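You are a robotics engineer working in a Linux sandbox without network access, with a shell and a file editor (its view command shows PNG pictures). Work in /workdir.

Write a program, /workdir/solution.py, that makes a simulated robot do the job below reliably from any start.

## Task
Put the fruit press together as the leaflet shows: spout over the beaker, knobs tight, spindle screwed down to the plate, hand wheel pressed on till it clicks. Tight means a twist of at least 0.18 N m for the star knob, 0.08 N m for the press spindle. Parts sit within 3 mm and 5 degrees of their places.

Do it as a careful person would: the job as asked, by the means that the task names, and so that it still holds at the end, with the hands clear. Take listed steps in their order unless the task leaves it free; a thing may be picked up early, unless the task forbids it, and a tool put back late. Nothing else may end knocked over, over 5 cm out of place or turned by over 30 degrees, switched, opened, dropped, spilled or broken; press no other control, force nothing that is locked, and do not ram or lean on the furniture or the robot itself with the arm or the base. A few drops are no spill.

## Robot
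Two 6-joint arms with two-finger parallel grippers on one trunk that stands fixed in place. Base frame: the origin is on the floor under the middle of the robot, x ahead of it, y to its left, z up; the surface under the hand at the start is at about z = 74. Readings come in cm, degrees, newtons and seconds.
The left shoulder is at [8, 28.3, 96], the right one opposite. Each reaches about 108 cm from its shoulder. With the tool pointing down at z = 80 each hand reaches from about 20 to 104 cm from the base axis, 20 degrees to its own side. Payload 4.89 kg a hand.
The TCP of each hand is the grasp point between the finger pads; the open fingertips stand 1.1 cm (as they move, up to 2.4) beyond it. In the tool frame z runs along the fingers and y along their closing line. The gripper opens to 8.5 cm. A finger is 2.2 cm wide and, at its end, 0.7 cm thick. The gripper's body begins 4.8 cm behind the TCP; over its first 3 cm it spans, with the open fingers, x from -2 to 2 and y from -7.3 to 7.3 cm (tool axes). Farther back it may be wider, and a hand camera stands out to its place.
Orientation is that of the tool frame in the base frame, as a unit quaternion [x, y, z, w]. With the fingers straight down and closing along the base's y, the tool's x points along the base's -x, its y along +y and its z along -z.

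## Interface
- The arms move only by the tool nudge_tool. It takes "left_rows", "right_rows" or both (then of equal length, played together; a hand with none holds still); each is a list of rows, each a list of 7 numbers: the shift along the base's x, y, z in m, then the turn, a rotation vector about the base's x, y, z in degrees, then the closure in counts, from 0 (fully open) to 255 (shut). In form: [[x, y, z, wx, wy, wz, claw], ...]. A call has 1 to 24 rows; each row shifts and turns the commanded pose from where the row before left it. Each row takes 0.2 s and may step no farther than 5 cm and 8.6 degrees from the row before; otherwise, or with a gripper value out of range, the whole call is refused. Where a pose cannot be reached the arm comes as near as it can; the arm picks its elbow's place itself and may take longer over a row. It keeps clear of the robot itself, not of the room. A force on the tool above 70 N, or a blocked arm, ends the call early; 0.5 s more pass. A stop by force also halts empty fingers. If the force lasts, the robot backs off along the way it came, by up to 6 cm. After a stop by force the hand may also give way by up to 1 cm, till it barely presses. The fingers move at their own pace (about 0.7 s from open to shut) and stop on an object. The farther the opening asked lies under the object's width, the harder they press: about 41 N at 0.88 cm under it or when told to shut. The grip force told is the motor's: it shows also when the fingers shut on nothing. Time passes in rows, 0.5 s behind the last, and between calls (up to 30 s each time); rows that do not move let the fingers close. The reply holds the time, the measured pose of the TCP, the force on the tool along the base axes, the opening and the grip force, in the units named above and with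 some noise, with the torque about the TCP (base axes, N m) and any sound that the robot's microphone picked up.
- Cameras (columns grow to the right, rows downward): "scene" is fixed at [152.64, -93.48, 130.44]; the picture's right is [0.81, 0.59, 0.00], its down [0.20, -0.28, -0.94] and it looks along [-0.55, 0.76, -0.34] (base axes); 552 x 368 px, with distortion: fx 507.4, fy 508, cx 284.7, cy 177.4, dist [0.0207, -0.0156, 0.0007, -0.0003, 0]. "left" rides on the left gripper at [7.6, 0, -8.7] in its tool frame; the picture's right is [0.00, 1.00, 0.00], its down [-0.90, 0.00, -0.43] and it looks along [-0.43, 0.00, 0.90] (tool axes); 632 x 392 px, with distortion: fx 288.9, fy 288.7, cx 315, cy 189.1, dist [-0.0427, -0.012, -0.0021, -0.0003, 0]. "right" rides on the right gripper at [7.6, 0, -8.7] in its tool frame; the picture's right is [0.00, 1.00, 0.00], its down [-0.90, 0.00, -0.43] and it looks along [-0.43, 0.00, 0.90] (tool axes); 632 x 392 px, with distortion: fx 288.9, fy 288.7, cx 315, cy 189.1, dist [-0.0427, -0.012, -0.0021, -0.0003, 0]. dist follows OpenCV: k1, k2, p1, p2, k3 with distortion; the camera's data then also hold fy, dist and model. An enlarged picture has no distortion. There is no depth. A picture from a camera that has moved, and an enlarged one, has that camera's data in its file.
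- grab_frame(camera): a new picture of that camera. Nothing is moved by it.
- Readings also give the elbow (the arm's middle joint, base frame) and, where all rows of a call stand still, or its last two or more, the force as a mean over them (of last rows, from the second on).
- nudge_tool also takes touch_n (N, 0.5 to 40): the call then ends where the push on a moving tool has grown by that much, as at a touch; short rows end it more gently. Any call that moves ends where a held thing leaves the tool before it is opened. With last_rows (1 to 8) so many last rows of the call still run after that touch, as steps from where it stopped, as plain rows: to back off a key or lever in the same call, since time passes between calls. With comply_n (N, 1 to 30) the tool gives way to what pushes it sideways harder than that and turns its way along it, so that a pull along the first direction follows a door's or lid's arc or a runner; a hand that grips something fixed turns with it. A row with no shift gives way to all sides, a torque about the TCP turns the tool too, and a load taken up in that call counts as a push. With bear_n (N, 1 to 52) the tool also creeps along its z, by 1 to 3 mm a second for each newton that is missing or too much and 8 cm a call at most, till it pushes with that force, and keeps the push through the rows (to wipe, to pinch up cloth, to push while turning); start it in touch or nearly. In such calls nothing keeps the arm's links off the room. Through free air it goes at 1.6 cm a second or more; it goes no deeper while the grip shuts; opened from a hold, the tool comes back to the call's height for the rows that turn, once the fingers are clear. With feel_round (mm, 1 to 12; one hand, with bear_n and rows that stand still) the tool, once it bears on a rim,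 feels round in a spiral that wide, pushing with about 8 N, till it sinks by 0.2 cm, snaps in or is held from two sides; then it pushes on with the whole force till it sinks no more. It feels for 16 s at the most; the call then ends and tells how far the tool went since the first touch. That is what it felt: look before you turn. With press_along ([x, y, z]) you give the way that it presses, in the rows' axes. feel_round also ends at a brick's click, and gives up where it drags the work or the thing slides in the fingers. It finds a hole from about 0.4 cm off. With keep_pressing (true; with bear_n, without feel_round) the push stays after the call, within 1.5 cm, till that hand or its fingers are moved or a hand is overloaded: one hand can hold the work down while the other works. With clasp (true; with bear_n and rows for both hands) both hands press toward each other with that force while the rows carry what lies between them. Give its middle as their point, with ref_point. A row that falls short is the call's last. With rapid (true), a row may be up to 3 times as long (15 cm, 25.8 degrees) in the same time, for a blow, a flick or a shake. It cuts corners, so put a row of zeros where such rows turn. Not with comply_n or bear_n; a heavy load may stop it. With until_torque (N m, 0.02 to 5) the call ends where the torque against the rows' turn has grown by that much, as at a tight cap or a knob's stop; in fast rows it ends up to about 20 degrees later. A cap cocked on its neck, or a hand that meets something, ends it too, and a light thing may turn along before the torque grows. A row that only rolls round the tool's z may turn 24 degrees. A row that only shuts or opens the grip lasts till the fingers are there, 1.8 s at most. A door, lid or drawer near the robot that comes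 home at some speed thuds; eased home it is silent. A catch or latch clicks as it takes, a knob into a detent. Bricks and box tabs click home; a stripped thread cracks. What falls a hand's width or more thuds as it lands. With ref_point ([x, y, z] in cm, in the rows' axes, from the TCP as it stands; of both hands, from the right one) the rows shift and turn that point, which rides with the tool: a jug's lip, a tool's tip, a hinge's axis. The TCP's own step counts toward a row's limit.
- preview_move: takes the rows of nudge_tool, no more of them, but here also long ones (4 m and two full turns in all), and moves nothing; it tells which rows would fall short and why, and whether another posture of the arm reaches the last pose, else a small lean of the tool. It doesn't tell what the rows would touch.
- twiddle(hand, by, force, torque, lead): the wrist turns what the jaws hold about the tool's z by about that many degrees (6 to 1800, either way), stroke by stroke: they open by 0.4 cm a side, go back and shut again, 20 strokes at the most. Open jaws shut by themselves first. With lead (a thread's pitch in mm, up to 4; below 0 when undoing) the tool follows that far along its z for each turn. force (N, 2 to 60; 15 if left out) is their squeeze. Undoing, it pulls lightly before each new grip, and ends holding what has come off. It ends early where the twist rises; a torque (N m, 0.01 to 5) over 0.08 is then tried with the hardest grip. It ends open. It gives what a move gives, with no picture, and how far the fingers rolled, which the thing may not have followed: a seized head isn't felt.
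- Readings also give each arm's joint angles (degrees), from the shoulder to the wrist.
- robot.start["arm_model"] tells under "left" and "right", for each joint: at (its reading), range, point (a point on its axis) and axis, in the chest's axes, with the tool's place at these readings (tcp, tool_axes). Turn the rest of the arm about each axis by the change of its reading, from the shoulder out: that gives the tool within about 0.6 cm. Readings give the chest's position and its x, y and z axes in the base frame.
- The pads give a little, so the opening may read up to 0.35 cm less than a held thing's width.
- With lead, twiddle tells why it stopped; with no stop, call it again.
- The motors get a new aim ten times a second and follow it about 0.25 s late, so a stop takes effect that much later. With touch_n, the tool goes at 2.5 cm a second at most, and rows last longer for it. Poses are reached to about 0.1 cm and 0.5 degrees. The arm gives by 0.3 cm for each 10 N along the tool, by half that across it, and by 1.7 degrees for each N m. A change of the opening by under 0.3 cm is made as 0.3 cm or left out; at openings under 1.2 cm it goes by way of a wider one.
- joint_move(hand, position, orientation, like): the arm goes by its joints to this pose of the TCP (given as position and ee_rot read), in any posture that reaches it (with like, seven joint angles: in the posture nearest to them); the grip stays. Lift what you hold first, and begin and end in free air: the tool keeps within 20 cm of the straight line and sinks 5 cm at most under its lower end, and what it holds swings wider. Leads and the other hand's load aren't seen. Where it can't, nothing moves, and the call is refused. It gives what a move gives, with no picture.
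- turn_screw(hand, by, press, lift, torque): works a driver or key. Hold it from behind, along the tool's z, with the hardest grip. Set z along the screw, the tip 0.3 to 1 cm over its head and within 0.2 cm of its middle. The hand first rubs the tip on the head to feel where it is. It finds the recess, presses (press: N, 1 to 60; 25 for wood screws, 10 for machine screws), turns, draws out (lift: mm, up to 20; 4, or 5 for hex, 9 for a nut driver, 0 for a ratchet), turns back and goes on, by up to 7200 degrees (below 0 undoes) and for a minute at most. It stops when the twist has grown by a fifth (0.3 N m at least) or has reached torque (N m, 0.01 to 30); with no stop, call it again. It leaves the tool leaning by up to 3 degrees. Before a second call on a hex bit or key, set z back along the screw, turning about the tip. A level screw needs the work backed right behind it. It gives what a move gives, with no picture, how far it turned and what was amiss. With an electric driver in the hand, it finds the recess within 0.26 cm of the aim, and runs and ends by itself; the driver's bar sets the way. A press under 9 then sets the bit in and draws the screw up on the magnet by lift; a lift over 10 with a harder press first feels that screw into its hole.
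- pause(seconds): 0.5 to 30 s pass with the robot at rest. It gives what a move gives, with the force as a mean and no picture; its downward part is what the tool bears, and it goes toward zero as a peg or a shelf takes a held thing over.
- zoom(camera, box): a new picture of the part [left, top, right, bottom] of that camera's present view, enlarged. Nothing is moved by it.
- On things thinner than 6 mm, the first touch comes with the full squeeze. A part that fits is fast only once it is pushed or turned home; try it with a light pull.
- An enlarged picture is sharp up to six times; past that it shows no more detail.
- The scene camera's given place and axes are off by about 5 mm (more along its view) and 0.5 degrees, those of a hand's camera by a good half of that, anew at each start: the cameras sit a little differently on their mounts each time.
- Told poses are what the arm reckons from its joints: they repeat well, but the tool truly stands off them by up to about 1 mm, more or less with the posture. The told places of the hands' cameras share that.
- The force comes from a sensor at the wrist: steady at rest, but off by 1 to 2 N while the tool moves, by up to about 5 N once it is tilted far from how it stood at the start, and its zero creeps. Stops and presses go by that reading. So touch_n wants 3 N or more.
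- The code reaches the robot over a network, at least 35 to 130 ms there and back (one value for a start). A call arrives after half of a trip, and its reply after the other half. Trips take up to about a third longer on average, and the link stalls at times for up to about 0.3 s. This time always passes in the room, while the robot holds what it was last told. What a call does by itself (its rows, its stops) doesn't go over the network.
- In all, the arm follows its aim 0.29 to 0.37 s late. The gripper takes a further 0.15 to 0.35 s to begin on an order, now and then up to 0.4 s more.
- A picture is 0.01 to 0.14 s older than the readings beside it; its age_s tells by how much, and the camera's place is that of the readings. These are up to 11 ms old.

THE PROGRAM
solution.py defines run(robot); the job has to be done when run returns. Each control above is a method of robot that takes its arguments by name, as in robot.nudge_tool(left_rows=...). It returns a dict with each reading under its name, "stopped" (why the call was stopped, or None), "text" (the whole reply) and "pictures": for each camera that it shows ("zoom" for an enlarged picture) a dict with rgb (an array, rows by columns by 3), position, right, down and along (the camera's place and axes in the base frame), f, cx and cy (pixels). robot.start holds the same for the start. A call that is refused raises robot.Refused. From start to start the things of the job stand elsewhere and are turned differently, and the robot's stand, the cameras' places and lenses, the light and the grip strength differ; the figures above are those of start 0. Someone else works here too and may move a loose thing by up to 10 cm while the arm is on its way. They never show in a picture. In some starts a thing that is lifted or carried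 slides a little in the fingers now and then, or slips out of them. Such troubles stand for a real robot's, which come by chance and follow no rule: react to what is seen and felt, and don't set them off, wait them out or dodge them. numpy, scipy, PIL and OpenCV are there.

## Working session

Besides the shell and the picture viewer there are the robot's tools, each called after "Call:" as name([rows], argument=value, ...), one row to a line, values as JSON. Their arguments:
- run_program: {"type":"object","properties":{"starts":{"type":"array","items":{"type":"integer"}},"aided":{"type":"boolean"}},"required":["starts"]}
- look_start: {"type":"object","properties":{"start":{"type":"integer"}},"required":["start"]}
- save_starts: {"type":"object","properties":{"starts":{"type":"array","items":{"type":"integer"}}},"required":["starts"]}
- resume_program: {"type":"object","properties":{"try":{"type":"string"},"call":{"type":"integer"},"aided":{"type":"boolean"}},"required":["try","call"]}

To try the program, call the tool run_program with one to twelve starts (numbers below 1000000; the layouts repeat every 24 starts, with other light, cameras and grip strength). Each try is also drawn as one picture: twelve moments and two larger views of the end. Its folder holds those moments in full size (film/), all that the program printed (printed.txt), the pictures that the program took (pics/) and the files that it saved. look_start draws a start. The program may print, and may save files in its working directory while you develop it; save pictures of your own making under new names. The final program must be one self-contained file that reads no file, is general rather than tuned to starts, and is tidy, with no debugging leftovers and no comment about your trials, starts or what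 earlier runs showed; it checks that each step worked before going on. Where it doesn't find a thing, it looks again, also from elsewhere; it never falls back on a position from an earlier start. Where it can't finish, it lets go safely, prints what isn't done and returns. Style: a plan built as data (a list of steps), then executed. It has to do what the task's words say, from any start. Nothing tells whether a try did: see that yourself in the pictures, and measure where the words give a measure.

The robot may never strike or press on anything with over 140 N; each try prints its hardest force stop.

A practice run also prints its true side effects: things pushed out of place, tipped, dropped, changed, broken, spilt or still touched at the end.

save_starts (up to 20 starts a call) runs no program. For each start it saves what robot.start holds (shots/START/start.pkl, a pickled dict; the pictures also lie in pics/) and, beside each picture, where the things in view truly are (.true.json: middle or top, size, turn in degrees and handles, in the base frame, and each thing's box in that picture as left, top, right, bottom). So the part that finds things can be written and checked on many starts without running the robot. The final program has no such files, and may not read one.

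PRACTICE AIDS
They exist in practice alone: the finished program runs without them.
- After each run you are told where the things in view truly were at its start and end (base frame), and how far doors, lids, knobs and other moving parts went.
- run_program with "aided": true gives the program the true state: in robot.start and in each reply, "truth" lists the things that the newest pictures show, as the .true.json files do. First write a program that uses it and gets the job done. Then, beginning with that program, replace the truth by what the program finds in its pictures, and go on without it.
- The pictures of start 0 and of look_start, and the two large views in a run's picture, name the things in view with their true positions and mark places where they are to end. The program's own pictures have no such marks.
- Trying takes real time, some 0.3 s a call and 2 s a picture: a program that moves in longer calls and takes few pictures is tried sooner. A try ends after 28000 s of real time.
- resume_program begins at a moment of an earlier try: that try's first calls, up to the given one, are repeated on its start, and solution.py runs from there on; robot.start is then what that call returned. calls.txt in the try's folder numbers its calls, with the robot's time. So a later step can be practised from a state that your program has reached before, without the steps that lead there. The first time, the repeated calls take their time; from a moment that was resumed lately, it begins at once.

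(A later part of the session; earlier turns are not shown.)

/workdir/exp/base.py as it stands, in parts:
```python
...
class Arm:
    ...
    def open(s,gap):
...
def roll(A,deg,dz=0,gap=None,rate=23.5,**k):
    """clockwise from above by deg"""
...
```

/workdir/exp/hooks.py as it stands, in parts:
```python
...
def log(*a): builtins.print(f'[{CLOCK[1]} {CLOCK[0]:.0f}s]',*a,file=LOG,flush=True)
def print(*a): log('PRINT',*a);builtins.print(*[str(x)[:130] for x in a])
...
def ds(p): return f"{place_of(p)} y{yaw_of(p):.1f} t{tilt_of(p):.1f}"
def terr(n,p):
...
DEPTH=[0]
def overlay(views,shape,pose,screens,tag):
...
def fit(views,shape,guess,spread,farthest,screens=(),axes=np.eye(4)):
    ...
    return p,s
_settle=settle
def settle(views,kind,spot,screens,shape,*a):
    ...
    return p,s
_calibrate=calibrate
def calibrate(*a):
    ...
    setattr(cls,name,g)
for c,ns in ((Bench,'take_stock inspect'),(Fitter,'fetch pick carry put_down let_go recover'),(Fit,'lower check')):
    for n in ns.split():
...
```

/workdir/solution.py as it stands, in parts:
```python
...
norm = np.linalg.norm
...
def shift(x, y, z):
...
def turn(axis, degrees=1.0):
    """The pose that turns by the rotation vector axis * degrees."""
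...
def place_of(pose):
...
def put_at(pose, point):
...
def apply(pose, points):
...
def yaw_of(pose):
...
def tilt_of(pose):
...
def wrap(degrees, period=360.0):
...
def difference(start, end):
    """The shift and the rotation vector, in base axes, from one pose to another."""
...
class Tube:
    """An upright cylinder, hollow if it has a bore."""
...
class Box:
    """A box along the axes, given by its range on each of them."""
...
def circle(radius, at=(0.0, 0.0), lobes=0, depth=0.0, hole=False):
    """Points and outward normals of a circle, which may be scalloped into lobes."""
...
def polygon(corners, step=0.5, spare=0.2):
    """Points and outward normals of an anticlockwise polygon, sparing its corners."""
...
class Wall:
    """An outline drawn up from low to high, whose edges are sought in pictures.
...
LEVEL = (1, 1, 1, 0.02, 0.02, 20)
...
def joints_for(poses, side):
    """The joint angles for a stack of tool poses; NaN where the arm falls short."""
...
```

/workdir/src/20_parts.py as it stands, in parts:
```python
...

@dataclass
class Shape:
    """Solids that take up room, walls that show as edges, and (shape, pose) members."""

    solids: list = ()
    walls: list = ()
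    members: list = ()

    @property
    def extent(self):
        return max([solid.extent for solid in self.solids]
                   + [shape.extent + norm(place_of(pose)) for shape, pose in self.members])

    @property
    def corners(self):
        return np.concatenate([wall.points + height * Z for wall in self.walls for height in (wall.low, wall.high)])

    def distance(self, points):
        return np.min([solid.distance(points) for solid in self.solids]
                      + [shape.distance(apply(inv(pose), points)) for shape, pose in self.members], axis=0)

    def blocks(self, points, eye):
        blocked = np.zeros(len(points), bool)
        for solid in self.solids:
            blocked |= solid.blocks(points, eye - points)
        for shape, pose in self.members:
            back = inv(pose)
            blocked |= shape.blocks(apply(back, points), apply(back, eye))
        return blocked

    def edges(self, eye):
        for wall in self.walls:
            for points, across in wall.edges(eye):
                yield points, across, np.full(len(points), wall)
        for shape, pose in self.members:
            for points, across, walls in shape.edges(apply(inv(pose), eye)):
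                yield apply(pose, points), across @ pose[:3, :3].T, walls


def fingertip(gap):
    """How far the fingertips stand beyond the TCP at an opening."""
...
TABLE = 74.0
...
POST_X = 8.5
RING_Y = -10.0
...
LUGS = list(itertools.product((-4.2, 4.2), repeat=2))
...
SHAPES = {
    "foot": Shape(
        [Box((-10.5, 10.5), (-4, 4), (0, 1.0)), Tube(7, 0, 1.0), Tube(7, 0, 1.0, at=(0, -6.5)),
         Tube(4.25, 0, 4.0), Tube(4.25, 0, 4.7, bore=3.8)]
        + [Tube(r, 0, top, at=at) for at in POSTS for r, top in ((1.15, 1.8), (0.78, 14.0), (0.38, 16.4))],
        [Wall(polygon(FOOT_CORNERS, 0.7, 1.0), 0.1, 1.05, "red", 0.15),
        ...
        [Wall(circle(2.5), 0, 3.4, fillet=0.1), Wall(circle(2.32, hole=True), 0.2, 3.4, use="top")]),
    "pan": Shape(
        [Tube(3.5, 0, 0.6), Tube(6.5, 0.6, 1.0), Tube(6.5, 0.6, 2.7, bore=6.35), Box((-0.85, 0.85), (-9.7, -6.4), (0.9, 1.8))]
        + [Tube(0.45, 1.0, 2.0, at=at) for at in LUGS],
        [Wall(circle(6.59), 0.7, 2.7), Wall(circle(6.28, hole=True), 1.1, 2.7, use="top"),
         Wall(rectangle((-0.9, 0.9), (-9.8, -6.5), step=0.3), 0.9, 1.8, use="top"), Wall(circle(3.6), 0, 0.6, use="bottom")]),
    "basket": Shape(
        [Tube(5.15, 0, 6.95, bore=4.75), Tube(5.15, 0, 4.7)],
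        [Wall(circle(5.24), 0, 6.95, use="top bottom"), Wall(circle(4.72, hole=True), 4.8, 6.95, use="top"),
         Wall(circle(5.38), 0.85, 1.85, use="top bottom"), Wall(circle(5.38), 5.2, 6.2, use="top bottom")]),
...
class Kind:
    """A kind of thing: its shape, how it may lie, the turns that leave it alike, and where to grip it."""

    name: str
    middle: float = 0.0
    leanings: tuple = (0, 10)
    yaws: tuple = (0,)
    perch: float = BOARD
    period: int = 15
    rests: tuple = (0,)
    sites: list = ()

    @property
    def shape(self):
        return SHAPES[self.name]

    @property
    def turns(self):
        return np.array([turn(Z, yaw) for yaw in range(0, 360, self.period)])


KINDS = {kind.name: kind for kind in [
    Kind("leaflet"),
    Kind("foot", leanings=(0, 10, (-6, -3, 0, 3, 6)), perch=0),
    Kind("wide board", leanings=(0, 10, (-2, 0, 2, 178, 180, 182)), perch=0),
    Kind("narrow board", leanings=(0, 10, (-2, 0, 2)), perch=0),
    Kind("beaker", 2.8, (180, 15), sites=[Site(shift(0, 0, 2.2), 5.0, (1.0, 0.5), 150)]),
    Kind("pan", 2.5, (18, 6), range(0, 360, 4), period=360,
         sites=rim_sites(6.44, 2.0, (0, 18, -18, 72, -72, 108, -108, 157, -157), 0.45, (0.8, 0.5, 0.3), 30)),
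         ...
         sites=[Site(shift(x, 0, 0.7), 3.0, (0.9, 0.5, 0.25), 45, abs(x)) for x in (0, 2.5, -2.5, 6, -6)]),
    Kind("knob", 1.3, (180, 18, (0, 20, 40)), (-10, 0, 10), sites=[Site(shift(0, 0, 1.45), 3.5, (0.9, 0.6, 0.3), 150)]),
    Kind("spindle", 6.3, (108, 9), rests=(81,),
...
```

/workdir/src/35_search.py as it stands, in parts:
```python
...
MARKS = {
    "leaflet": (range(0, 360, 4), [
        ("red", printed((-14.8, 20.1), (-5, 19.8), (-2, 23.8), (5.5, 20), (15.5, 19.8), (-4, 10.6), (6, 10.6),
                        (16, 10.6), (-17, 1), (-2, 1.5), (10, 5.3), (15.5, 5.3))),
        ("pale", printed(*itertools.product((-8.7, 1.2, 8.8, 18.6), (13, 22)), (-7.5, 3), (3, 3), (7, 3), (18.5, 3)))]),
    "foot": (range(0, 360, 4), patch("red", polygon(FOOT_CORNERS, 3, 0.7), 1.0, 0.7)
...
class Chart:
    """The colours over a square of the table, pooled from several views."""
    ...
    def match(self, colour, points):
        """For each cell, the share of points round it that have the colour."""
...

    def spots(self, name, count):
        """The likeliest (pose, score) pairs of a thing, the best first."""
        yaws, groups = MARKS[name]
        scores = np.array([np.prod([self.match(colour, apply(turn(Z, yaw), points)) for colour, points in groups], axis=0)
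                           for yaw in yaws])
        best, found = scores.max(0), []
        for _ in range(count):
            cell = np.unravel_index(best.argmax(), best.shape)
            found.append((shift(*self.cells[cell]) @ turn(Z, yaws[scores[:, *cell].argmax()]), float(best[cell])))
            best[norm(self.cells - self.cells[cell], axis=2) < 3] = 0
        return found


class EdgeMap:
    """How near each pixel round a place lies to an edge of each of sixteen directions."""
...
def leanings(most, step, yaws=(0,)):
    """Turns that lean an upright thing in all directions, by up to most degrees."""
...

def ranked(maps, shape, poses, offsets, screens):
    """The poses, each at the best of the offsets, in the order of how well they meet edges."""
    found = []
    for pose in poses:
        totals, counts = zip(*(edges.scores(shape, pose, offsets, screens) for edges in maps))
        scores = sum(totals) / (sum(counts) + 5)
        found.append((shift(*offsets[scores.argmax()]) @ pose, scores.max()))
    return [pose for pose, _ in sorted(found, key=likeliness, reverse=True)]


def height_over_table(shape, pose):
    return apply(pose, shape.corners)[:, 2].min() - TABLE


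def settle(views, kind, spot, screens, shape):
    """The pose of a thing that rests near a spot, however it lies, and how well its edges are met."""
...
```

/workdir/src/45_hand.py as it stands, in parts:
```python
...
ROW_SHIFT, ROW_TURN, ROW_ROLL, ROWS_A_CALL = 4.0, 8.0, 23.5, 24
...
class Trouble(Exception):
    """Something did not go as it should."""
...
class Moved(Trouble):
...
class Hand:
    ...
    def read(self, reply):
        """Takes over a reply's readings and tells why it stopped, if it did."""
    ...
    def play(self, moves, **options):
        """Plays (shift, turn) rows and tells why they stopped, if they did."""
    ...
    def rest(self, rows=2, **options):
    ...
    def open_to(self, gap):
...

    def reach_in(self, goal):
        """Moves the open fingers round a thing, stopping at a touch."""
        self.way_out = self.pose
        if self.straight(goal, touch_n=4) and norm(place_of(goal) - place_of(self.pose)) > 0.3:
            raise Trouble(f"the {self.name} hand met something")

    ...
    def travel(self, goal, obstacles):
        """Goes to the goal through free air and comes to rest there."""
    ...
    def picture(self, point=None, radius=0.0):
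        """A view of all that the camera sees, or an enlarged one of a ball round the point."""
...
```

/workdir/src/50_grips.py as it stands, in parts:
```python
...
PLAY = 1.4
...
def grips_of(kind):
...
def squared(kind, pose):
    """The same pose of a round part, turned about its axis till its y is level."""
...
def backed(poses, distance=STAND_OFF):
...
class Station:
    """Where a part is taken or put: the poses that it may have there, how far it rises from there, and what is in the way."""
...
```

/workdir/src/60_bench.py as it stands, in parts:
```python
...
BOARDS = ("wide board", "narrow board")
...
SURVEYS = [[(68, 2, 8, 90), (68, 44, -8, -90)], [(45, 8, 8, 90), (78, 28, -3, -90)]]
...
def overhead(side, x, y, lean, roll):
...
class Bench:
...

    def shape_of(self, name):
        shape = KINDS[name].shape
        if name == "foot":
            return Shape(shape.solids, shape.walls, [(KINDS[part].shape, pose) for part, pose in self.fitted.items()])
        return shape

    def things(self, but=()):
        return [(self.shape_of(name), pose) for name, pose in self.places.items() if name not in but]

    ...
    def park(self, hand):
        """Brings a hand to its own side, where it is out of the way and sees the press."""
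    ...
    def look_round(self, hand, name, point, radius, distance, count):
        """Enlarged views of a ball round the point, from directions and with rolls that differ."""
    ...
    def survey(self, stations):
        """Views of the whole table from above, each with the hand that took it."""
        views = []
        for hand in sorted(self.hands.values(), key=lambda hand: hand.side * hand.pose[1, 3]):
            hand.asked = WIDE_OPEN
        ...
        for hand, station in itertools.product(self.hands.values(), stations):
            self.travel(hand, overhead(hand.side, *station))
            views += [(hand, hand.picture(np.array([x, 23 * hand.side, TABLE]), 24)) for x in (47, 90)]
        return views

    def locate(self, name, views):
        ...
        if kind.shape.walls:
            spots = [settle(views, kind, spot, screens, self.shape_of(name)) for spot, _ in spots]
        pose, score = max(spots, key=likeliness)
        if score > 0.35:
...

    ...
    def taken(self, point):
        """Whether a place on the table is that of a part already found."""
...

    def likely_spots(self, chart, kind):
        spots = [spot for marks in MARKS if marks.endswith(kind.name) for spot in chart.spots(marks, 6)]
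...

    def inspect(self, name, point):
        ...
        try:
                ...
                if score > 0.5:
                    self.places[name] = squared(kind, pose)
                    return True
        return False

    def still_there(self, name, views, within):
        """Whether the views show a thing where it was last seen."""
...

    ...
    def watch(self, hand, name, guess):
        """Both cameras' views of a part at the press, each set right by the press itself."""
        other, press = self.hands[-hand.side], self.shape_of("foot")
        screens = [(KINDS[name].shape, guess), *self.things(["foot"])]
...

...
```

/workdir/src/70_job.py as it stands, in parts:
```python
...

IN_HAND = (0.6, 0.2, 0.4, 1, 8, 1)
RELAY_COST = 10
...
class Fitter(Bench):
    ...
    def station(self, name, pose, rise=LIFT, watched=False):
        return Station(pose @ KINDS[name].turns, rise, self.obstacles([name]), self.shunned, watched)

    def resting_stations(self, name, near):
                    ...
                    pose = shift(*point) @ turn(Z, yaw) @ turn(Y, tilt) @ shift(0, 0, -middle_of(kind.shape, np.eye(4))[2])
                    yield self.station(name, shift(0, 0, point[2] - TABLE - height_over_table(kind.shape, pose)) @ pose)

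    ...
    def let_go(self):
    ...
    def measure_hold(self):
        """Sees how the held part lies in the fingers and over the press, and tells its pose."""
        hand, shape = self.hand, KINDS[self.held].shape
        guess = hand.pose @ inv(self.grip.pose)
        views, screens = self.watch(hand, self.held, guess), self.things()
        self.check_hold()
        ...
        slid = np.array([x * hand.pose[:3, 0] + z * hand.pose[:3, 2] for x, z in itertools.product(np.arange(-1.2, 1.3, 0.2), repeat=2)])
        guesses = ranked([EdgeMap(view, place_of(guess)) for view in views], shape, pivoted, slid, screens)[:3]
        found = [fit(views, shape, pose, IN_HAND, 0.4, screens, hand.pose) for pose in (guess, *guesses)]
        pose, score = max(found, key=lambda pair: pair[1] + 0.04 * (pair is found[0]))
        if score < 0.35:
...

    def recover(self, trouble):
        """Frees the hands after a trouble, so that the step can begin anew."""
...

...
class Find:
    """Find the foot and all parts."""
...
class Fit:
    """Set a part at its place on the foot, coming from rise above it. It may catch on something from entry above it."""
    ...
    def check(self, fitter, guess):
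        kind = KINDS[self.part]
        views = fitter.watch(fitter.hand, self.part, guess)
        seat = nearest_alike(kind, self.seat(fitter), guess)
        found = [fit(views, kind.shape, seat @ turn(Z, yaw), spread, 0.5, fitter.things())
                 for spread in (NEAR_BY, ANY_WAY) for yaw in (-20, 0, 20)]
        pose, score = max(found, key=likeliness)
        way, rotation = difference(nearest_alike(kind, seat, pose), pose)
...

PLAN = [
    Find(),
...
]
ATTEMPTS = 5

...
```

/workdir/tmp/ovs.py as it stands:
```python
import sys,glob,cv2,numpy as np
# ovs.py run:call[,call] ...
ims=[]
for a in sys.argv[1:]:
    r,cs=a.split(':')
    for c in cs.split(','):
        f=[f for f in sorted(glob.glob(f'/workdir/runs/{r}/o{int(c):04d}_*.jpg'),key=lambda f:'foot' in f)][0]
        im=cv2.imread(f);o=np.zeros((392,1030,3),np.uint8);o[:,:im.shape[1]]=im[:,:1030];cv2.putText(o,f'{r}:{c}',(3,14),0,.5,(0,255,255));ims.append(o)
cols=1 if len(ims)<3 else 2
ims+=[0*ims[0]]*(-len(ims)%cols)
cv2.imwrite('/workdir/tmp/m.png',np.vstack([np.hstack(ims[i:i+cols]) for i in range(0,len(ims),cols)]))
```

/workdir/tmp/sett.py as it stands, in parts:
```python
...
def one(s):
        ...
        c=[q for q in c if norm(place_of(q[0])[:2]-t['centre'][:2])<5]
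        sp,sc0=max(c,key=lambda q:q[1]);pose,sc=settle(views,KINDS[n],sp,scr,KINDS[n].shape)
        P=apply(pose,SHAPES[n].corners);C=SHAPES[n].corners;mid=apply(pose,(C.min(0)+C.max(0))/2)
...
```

View /workdir/tmp/m.png

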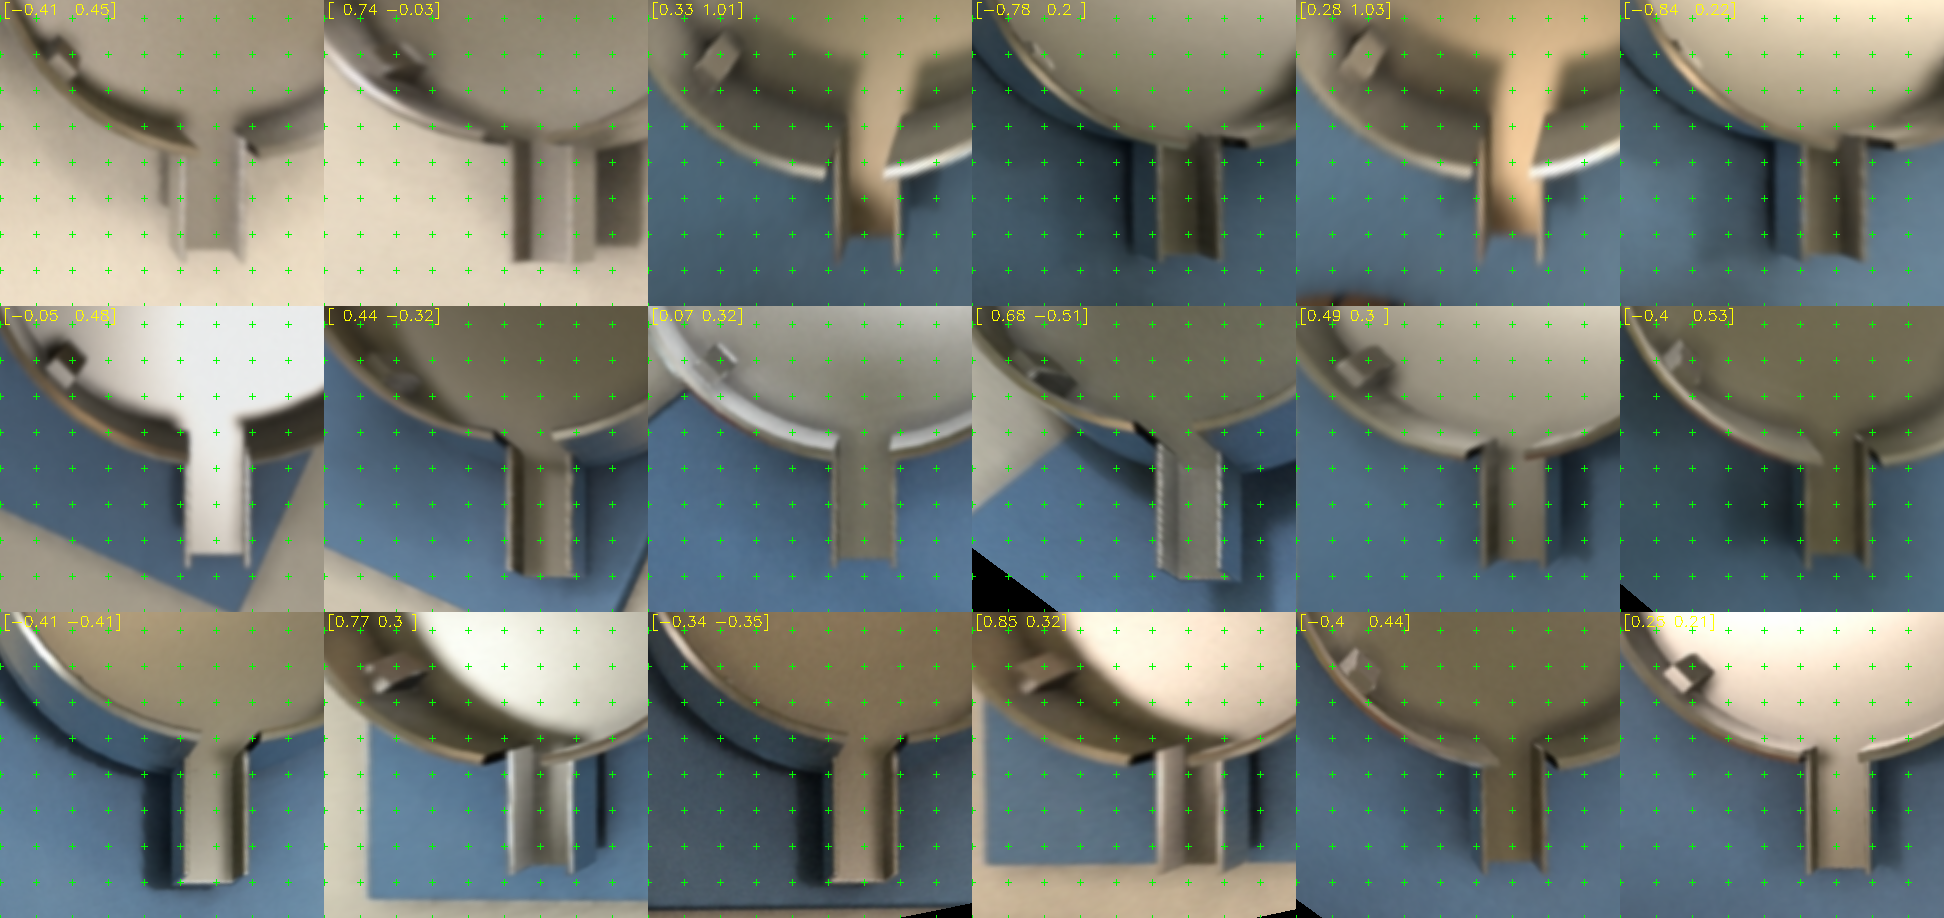

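```bash
cd /workdir; sed -i 's/1030/1264/g' tmp/ovs.py; grep -m1 -o "the commanded.*" runs/015_start23/log.txt; python - <<'E'
p='src/20_parts.py';s=open(p).read()
a=s.index('    "pan": Shape(');b=s.index('    "basket": Shape(')
s=s[:a]+'''    "pan": Shape(
        [Tube(3.5, 0, 0.6), Tube(6.5, 0.6, 1.0), Tube(6.5, 0.6, 2.7, bore=6.35), Box((-0.8, 0.8), (-9.7, -6.4), (0.9, 1.0))]
        + [Box((x - 0.02, x + 0.02), (-9.7, -6.4), (1.0, 1.75)) for x in (-0.85, 0.85)]
        + [Tube(0.45, 1.0, 2.0, at=at) for at in LUGS],
        [Wall(circle(6.59), 0.7, 2.7), Wall(circle(6.28, hole=True), 1.1, 2.7, use="top"), Wall(circle(3.6), 0, 0.6, use="bottom"),
         Wall(polygon([(-0.85, -9.8), (0.85, -9.8)], 0.15), 1.0, 1.05, use="top")]
        + [Wall(polygon([(x, -9.8), (x, -6.7)], 0.2), 1.03, 1.8, use="top bottom") for x in (-0.85, 0.85)]),
'''+s[b:]
s=s.replace("    yaws: tuple = (0,)\n","    spins: tuple = (0,)\n").replace("range(0, 360, 4), period=360","range(-180, 180, 2), period=360").replace("(180, 18, (0, 20, 40)), (-10, 0, 10)","(180, 18, (0, 20, 40)), range(-30, 30, 6)")
open(p,'w').write(s)

p='src/35_search.py';s=open(p).read()
a=s.index('def height_over_table(')
s=s[:a]+'''def set_on(height, shape, pose):
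    """The pose raised or lowered till the shape rests at a height."""
    return shift(0, 0, height - apply(pose, shape.corners)[:, 2].min()) @ pose


class Sighting:
    """Views of a thing near a point, with the screens that may hide it."""

    def __init__(self, views, shape, point, screens):
        self.views, self.shape, self.screens = views, shape, screens
        self.maps = [EdgeMap(view, point) for view in views]

    def ranked(self, poses, offsets=np.zeros((1, 3))):
        """The poses, each at the best of the offsets, in the order of how well they meet edges."""
        found = []
        for pose in poses:
            totals, counts = zip(*(edges.scores(self.shape, pose, offsets, self.screens) for edges in self.maps))
            scores = sum(totals) / (sum(counts) + 5)
            found.append((shift(*offsets[scores.argmax()]) @ pose, scores.max()))
        return [pose for pose, _ in sorted(found, key=likeliness, reverse=True)]

    def refined(self, pose, spins, spread, axes=np.eye(4)):
        """The pose, turned about its own axis by the best of the spins and fitted, and its score."""
        pose = self.ranked([pose @ turn(Z, spin) for spin in spins])[0]
        return fit(self.views, self.shape, pose, spread, 0.4, self.screens, axes)

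    def resting(self, kind, spot):
        """The pose of the thing if it rests near a spot, however it lies, and its score."""
        aside = np.arange(-1.5, 1.6, 0.3)
        offsets = np.array(list(itertools.product(aside, aside, np.arange(0, kind.perch + 0.1, 0.4))))
        poses = [spot @ lean @ shift(0, 0, -kind.middle) for lean in leanings(*kind.leanings)]
        poses = self.ranked([set_on(spot[2, 3], self.shape, pose) for pose in poses], offsets)
        upright = [pose for pose in poses if tilt_of(pose) < 0.5]
        return max([self.refined(pose, kind.spins, ANY_WAY) for pose in poses[:6]]
                   + [self.refined(pose, kind.spins, LEVEL) for pose in upright[:2]], key=likeliness)

'''
a=s.index('def ranked(maps');b=s.index('def set_on(');s=s[:a]+s[b:]
s=s.replace('''    def spots(self, name, count):
        """The likeliest (pose, score) pairs of a thing, the best first."""''','''    def spots(self, name, count, floor=0):
        """The likeliest (pose, score) pairs of a thing that rests this high over the table, the best first."""''')
s=s.replace('''np.prod([self.match(colour, apply(turn(Z, yaw), points)) for colour, points in groups], axis=0)
                           for yaw in yaws])''','''np.prod([self.match(colour, apply(turn(Z, yaw), points + floor * Z))
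                                    for colour, points in groups], axis=0) for yaw in yaws])''')
s=s.replace("found.append((shift(*self.cells[cell]) @ turn(Z, yaws[scores[:, *cell].argmax()]), float(best[cell])))","pose = shift(*(self.cells[cell] + floor * Z)) @ turn(Z, yaws[scores[:, *cell].argmax()])\n            found.append((pose, float(best[cell])))")
open(p,'w').write(s)

p='src/60_bench.py';s=open(p).read()
s=s.replace('''    def shape_of(self, name):
        shape = KINDS[name].shape
        if name == "foot":
            return Shape(shape.solids, shape.walls, [(KINDS[part].shape, pose) for part, pose in self.fitted.items()])
        return shape
''','''    def shape_of(self, name, but=()):
        shape = KINDS[name].shape
        if name != "foot":
            return shape
        return Shape(shape.solids, shape.walls, [(KINDS[part].shape, pose) for part, pose in self.fitted.items() if part not in but])
''').replace("[(self.shape_of(name), pose) for name, pose","[(self.shape_of(name, but), pose) for name, pose")
s=s.replace("[settle(views, kind, spot, screens, self.shape_of(name)) for spot, _ in spots]","[Sighting(views, self.shape_of(name), place_of(spot), screens).resting(kind, spot) for spot, _ in spots]")
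a=s.index('    def likely_spots(');b=s.index('    def still_there(')
s=s[:a]+'''    def likely_spots(self, chart, kind, floors=(0,)):
        """Where a part may rest on the table or, above that, on the press; the likeliest first."""
        spots = [spot for marks in MARKS if marks.endswith(kind.name) for floor in floors for spot in chart.spots(marks, 6, floor)]
        return [pose for pose, score in sorted(spots, key=likeliness, reverse=True)
                if score > 0.1 and not self.taken(place_of(pose)) and (pose[2, 3] == TABLE or self.near_press(place_of(pose)))]

    def near_press(self, point):
        return norm((point - place_of(self.places["foot"]))[:2]) < 13

    def inspect(self, name, point):
        """Looks closely for a part near a point and tells whether it is there."""
        kind = KINDS[name]
        hand = self.hands[1 if point[1] > 0 else -1]
        try:
            views = self.look_round(hand, name, point + 2 * Z, max(8.0, kind.shape.extent + 1), 28, 2)
        except NoWay:
            return False
        spots = self.likely_spots(Chart(views, point, 14), kind, range(17 if self.near_press(point) else 1))
        for spot in [spot for spot in spots if norm((place_of(spot) - point)[:2]) < 9][:3]:
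            pose, score = Sighting(views, kind.shape, place_of(spot), self.things(BOARDS)).resting(kind, spot)
            if score > 0.5:
                self.places[name] = pose
                return True
        return False

'''+s[b:]
s=s.replace('''self.hands[-hand.side], self.shape_of("foot")''','''self.hands[-hand.side], self.shape_of("foot", [name])''')
s=s.replace('''            self.travel(hand, overhead(hand.side, *station))
            views += [(hand, hand.picture(np.array([x, 23 * hand.side, TABLE]), 24)) for x in (47, 90)]
''','''            self.travel(hand, overhead(hand.side, *station))
            views += [(hand, hand.picture(np.array([x, 23 * hand.side, TABLE]), 24)) for x in (47, 90)]
''')
open(p,'w').write(s)

p='src/70_job.py';s=open(p).read()
s=s.replace("IN_HAND = (0.6, 0.2, 0.4, 1, 8, 1)","IN_HAND = (0.6, 0.2, 0.4, 1, 8, 3)")
s=s.replace("Station(pose @ KINDS[name].turns, rise","Station(squared(KINDS[name], pose) @ KINDS[name].turns, rise")
s=s.replace("shift(0, 0, point[2] - TABLE - height_over_table(kind.shape, pose)) @ pose","set_on(point[2], kind.shape, pose)")
s=s.replace("hand, shape = self.hand, KINDS[self.held].shape","hand, kind = self.hand, KINDS[self.held]")
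s=s.replace("views, screens = self.watch(hand, self.held, guess), self.things()","sighting = Sighting(self.watch(hand, self.held, guess), kind.shape, place_of(guess), self.things())")
s=s.replace('''        guesses = ranked([EdgeMap(view, place_of(guess)) for view in views], shape, pivoted, slid, screens)[:3]
        found = [fit(views, shape, pose, IN_HAND, 0.4, screens, hand.pose) for pose in (guess, *guesses)]
''','''        spins = [spin for spin in kind.spins if abs(spin) <= 30]
        found = [sighting.refined(pose, spins, IN_HAND, hand.pose) for pose in (guess, *sighting.ranked(pivoted, slid)[:3])]
''')
s=s.replace('''        views = fitter.watch(fitter.hand, self.part, guess)
''','''        sighting = Sighting(fitter.watch(fitter.hand, self.part, guess), kind.shape, place_of(guess), fitter.things())
''').replace('''        found = [fit(views, kind.shape, seat @ turn(Z, yaw), spread, 0.5, fitter.things())
                 for spread in (NEAR_BY, ANY_WAY) for yaw in (-20, 0, 20)]
''','''        found = [sighting.refined(seat, kind.spins, spread) for spread in (NEAR_BY, ANY_WAY)]
''').replace("= squared(kind, pose)\n            raise","= pose\n            raise")
a=s.index('PLAN = [')
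s=s[:a]+'''@dataclass
class Screw:
    """Turn a part clockwise, stroke by stroke, till it takes the torque. It gets tight after about so many turns."""

    part: str
    pitch: float
    turns: float
    torque: float

    def __str__(self):
        return f"screw the {self.part} tight"

    def do(self, fitter):
        hand, axis, grip, sweep = fitter.take_hold(self.part)
        turned = 0.0
        while turned < 360 * (self.turns + 3):
            free = 360 * (self.turns - 0.3) - turned
            angle = min(sweep, free) if free > 10 else sweep
            hand.open_to(grip.width - 0.3)
            start = hand.pose
            stopped = hand.wind(place_of(axis), angle, self.pitch * angle / 360, ROW_ROLL if free > 10 else 3, until_torque=0.1)
            log('STROKE',turned,angle,wrap(yaw_of(start)-yaw_of(hand.pose)))
            if stopped:
                hand.open_to(0)
                for i in range(14):
                    hand.rest(3);log('TQ',round(yaw_of(hand.pose),2),hand.torque,hand.robot.last.get('heard'));hand.wind(place_of(axis),1,0,1)
                    if abs(hand.torque[2])>1.2: break
                break
            turned += angle
            hand.open_to(grip.width + PLAY / 2)
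            hand.wind(place_of(axis), -angle, 0, ROW_ROLL)
        fitter.let_go()


PLAN = [
    Find(),
    Fit("beaker", (0, RING_Y, 1.2), entry=0.3, rise=5),
    Fit("pan", (0, 0, 4.3), entry=0.5, rise=14),
    Fit("basket", (0, 0, 5.4), entry=1.6, rise=13),
    Fit("plate", (0, 0, 10.0), entry=2.4, rise=8, centred_on="basket"),
    Fit("beam", (0, 0, 14.0), entry=2.4, rise=6),
    Fit("first knob", (POST_X, 0, 16.1), entry=0.3, rise=3),
    Screw("first knob", pitch=0.125, turns=6, torque=0.3),
    Fit("second knob", (-POST_X, 0, 16.1), entry=0.3, rise=3),
    Fit("spindle", (0, 0, 14.4), entry=1.0, rise=4),
    Screw("spindle", pitch=0.18, turns=6, torque=0.14),
]
'''+s[s.index('ATTEMPTS = 5'):]
s=s.replace('''    def recover(self, trouble):''','''    def take_hold(self, name):
        """Brings open fingers round a fitted part, as far anticlockwise as they go. Tells its pose and how far they can turn."""
        kind, pose = KINDS[name], self.places["foot"] @ self.fitted[name]
        pose = shift(*place_of(pose)) @ turn(Z, yaw_of(pose))
        side, grip, first, sweep = longest_stroke(kind, self.station(name, pose, rise=0))
        self.hand, self.grip = self.hands[side], grip
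        hand, views = self.hand, []
        self.park(self.hands[-side])
        hand.asked = grip.width + PLAY
        for yaw in first - min(sweep, 180), first:
            self.travel(hand, backed(pose @ turn(Z, yaw) @ grip.pose))
            hand.rest(1)
            views.append(hand.picture())
        seen, score = Sighting(views, kind.shape, place_of(pose), self.things([name])).refined(pose, kind.spins, LEVEL)
        if score < 0.4:
            del self.fitted[name]
            raise Moved(name)
        pose = put_at(pose, place_of(seen))
        hand.reach_in(pose @ turn(Z, first) @ grip.pose)
        return hand, pose, grip, sweep

    def recover(self, trouble):''')
open(p,'w').write(s)

p='src/50_grips.py';s=open(p).read()
s+='''
def longest_stroke(kind, station):
    """The side and grip that turn a standing round part farthest at a time, the yaw to begin at, and how far they turn."""
    strokes = []
    for grip, side in itertools.product(grips_of(kind), (1, -1)):
        lean = 180 - tilt_of(grip.pose)
        if lean < 35 and grip.cost < 2:
            costs = station.costs(grip, side)
            for first in np.flatnonzero(np.isfinite(costs)):
                onward = np.r_[np.roll(costs[::-1], first + 1), np.inf]
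                count = np.argmax(np.isinf(onward))
                sweep = (count - 1) * kind.period
                merit = sweep - 4 * lean - 10 * (onward[:count].mean() + grip.cost)
                strokes.append((merit, side, grip, first * kind.period, sweep))
    if not strokes:
        raise Trouble(f"no hand reaches the {kind.name}")
    return max(strokes, key=lambda stroke: stroke[0])[1:]

'''
open(p,'w').write(s)
p='src/45_hand.py';s=open(p).read()
s=s.replace('''    def reach_in(''','''    def wind(self, centre, angle, sink, pace, **options):
        """Turns clockwise about the upright through centre, by pace degrees a row, sinking on the way."""
        count = int(np.ceil(abs(angle) / min(pace, ROW_ROLL if tilt_of(self.pose) > 178 else ROW_TURN)))
        poses = [shift(*(centre - share * sink * Z)) @ turn(Z, -share * angle) @ shift(*-centre) @ self.pose
                 for share in np.linspace(0, 1, count + 1)]
        return self.play([difference(a, b) for a, b in zip(poses, poses[1:])], **options)

    def reach_in(''')
open(p,'w').write(s)
s=open('exp/hooks.py').read()
a=s.index('_settle=settle');b=s.index('_calibrate=')
s=s[:a]+'''_resting=Sighting.resting
def resting(self,kind,spot):
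    DEPTH[0]+=1;p,s=_resting(self,kind,spot);DEPTH[0]-=1;log('  settle',kind.name,'sc %.2f'%s,ds(p),terr(kind.name,p))
    if len(self.views)<3: overlay(self.views,self.shape,p,self.screens,'settle_'+kind.name)
    return p,s
Sighting.resting=resting
'''+s[b:]
s=s.replace("put_down let_go recover","put_down let_go recover take_hold")
open('exp/hooks.py','w').write(s)
s=open('tmp/sett.py').read().replace("settle(views,KINDS[n],sp,scr,KINDS[n].shape)","Sighting(views,SHAPES[n],place_of(sp),scr).resting(KINDS[n],sp)");open('tmp/sett.py','w').write(s)
E
(cat src/*.py exp/hooks.py; echo 'FIRST="screw the first knob tight"') > solution.py; cd tmp; python - <<'E'
from dev import *
for r in SURVEYS:
    for st in r+[(50,10,8,90),(48,20,0,-90),(45,15,0,180),(45,15,0,0),(75,35,0,-90),(80,40,0,0),(80,40,0,170)]: print(st,joints_for(overhead(1,*st)[None],1)[0].round(0))
E
grep "=====" ../runs/015_start23/log.txt | tail -2; sed -n 292,295p ../runs/015_start23/calls.txt
```

```text
the commanded pose now lies on the row's line, as far along as the tool got
(68, 2, 8, 90) [ 18.  37.  25.  59.  98. 108.]
(68, 44, -8, -90) [ -9.  18.  53.  70.  82. -99.]
(50, 10, 8, 90) [ 16.   2.  72.  72.  98. 106.]
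(48, 20, 0, -90) [ 20.   2.  75.  77.  90. -70.]
(45, 15, 0, 180) [  22.  -12.   87.   75.   90. -158.]
(45, 15, 0, 0) [16.  5. 71. 76. 90. 16.]
(75, 35, 0, -90) [  1.  34.  32.  66.  90. -89.]
(80, 40, 0, 0) [nan nan nan nan nan nan]
(80, 40, 0, 170) [-11.  25.  45.  70.  90. 159.]
(45, 8, 8, 90) [ 20.  -2.  76.  72.  98. 110.]
(78, 28, -3, -90) [nan nan nan nan nan nan]
(50, 10, 8, 90) [ 16.   2.  72.  72.  98. 106.]
(48, 20, 0, -90) [ 20.   2.  75.  77.  90. -70.]
(45, 15, 0, 180) [  22.  -12.   87.   75.   90. -158.]
(45, 15, 0, 0) [16.  5. 71. 76. 90. 16.]
(75, 35, 0, -90) [  1.  34.  32.  66.  90. -89.]
(80, 40, 0, 0) [nan nan nan nan nan nan]
(80, 40, 0, 170) [-11.  25.  45.  70.  90. 159.]
[293 467s] ===== fit the second knob real 662 cpu 105
[317 495s] ===== fit the spindle real 701 cpu 109
292 464.9 s zoom
293 467.0 s pause
294 467.2 s preview_move
295 470.3 s nudge_tool
```

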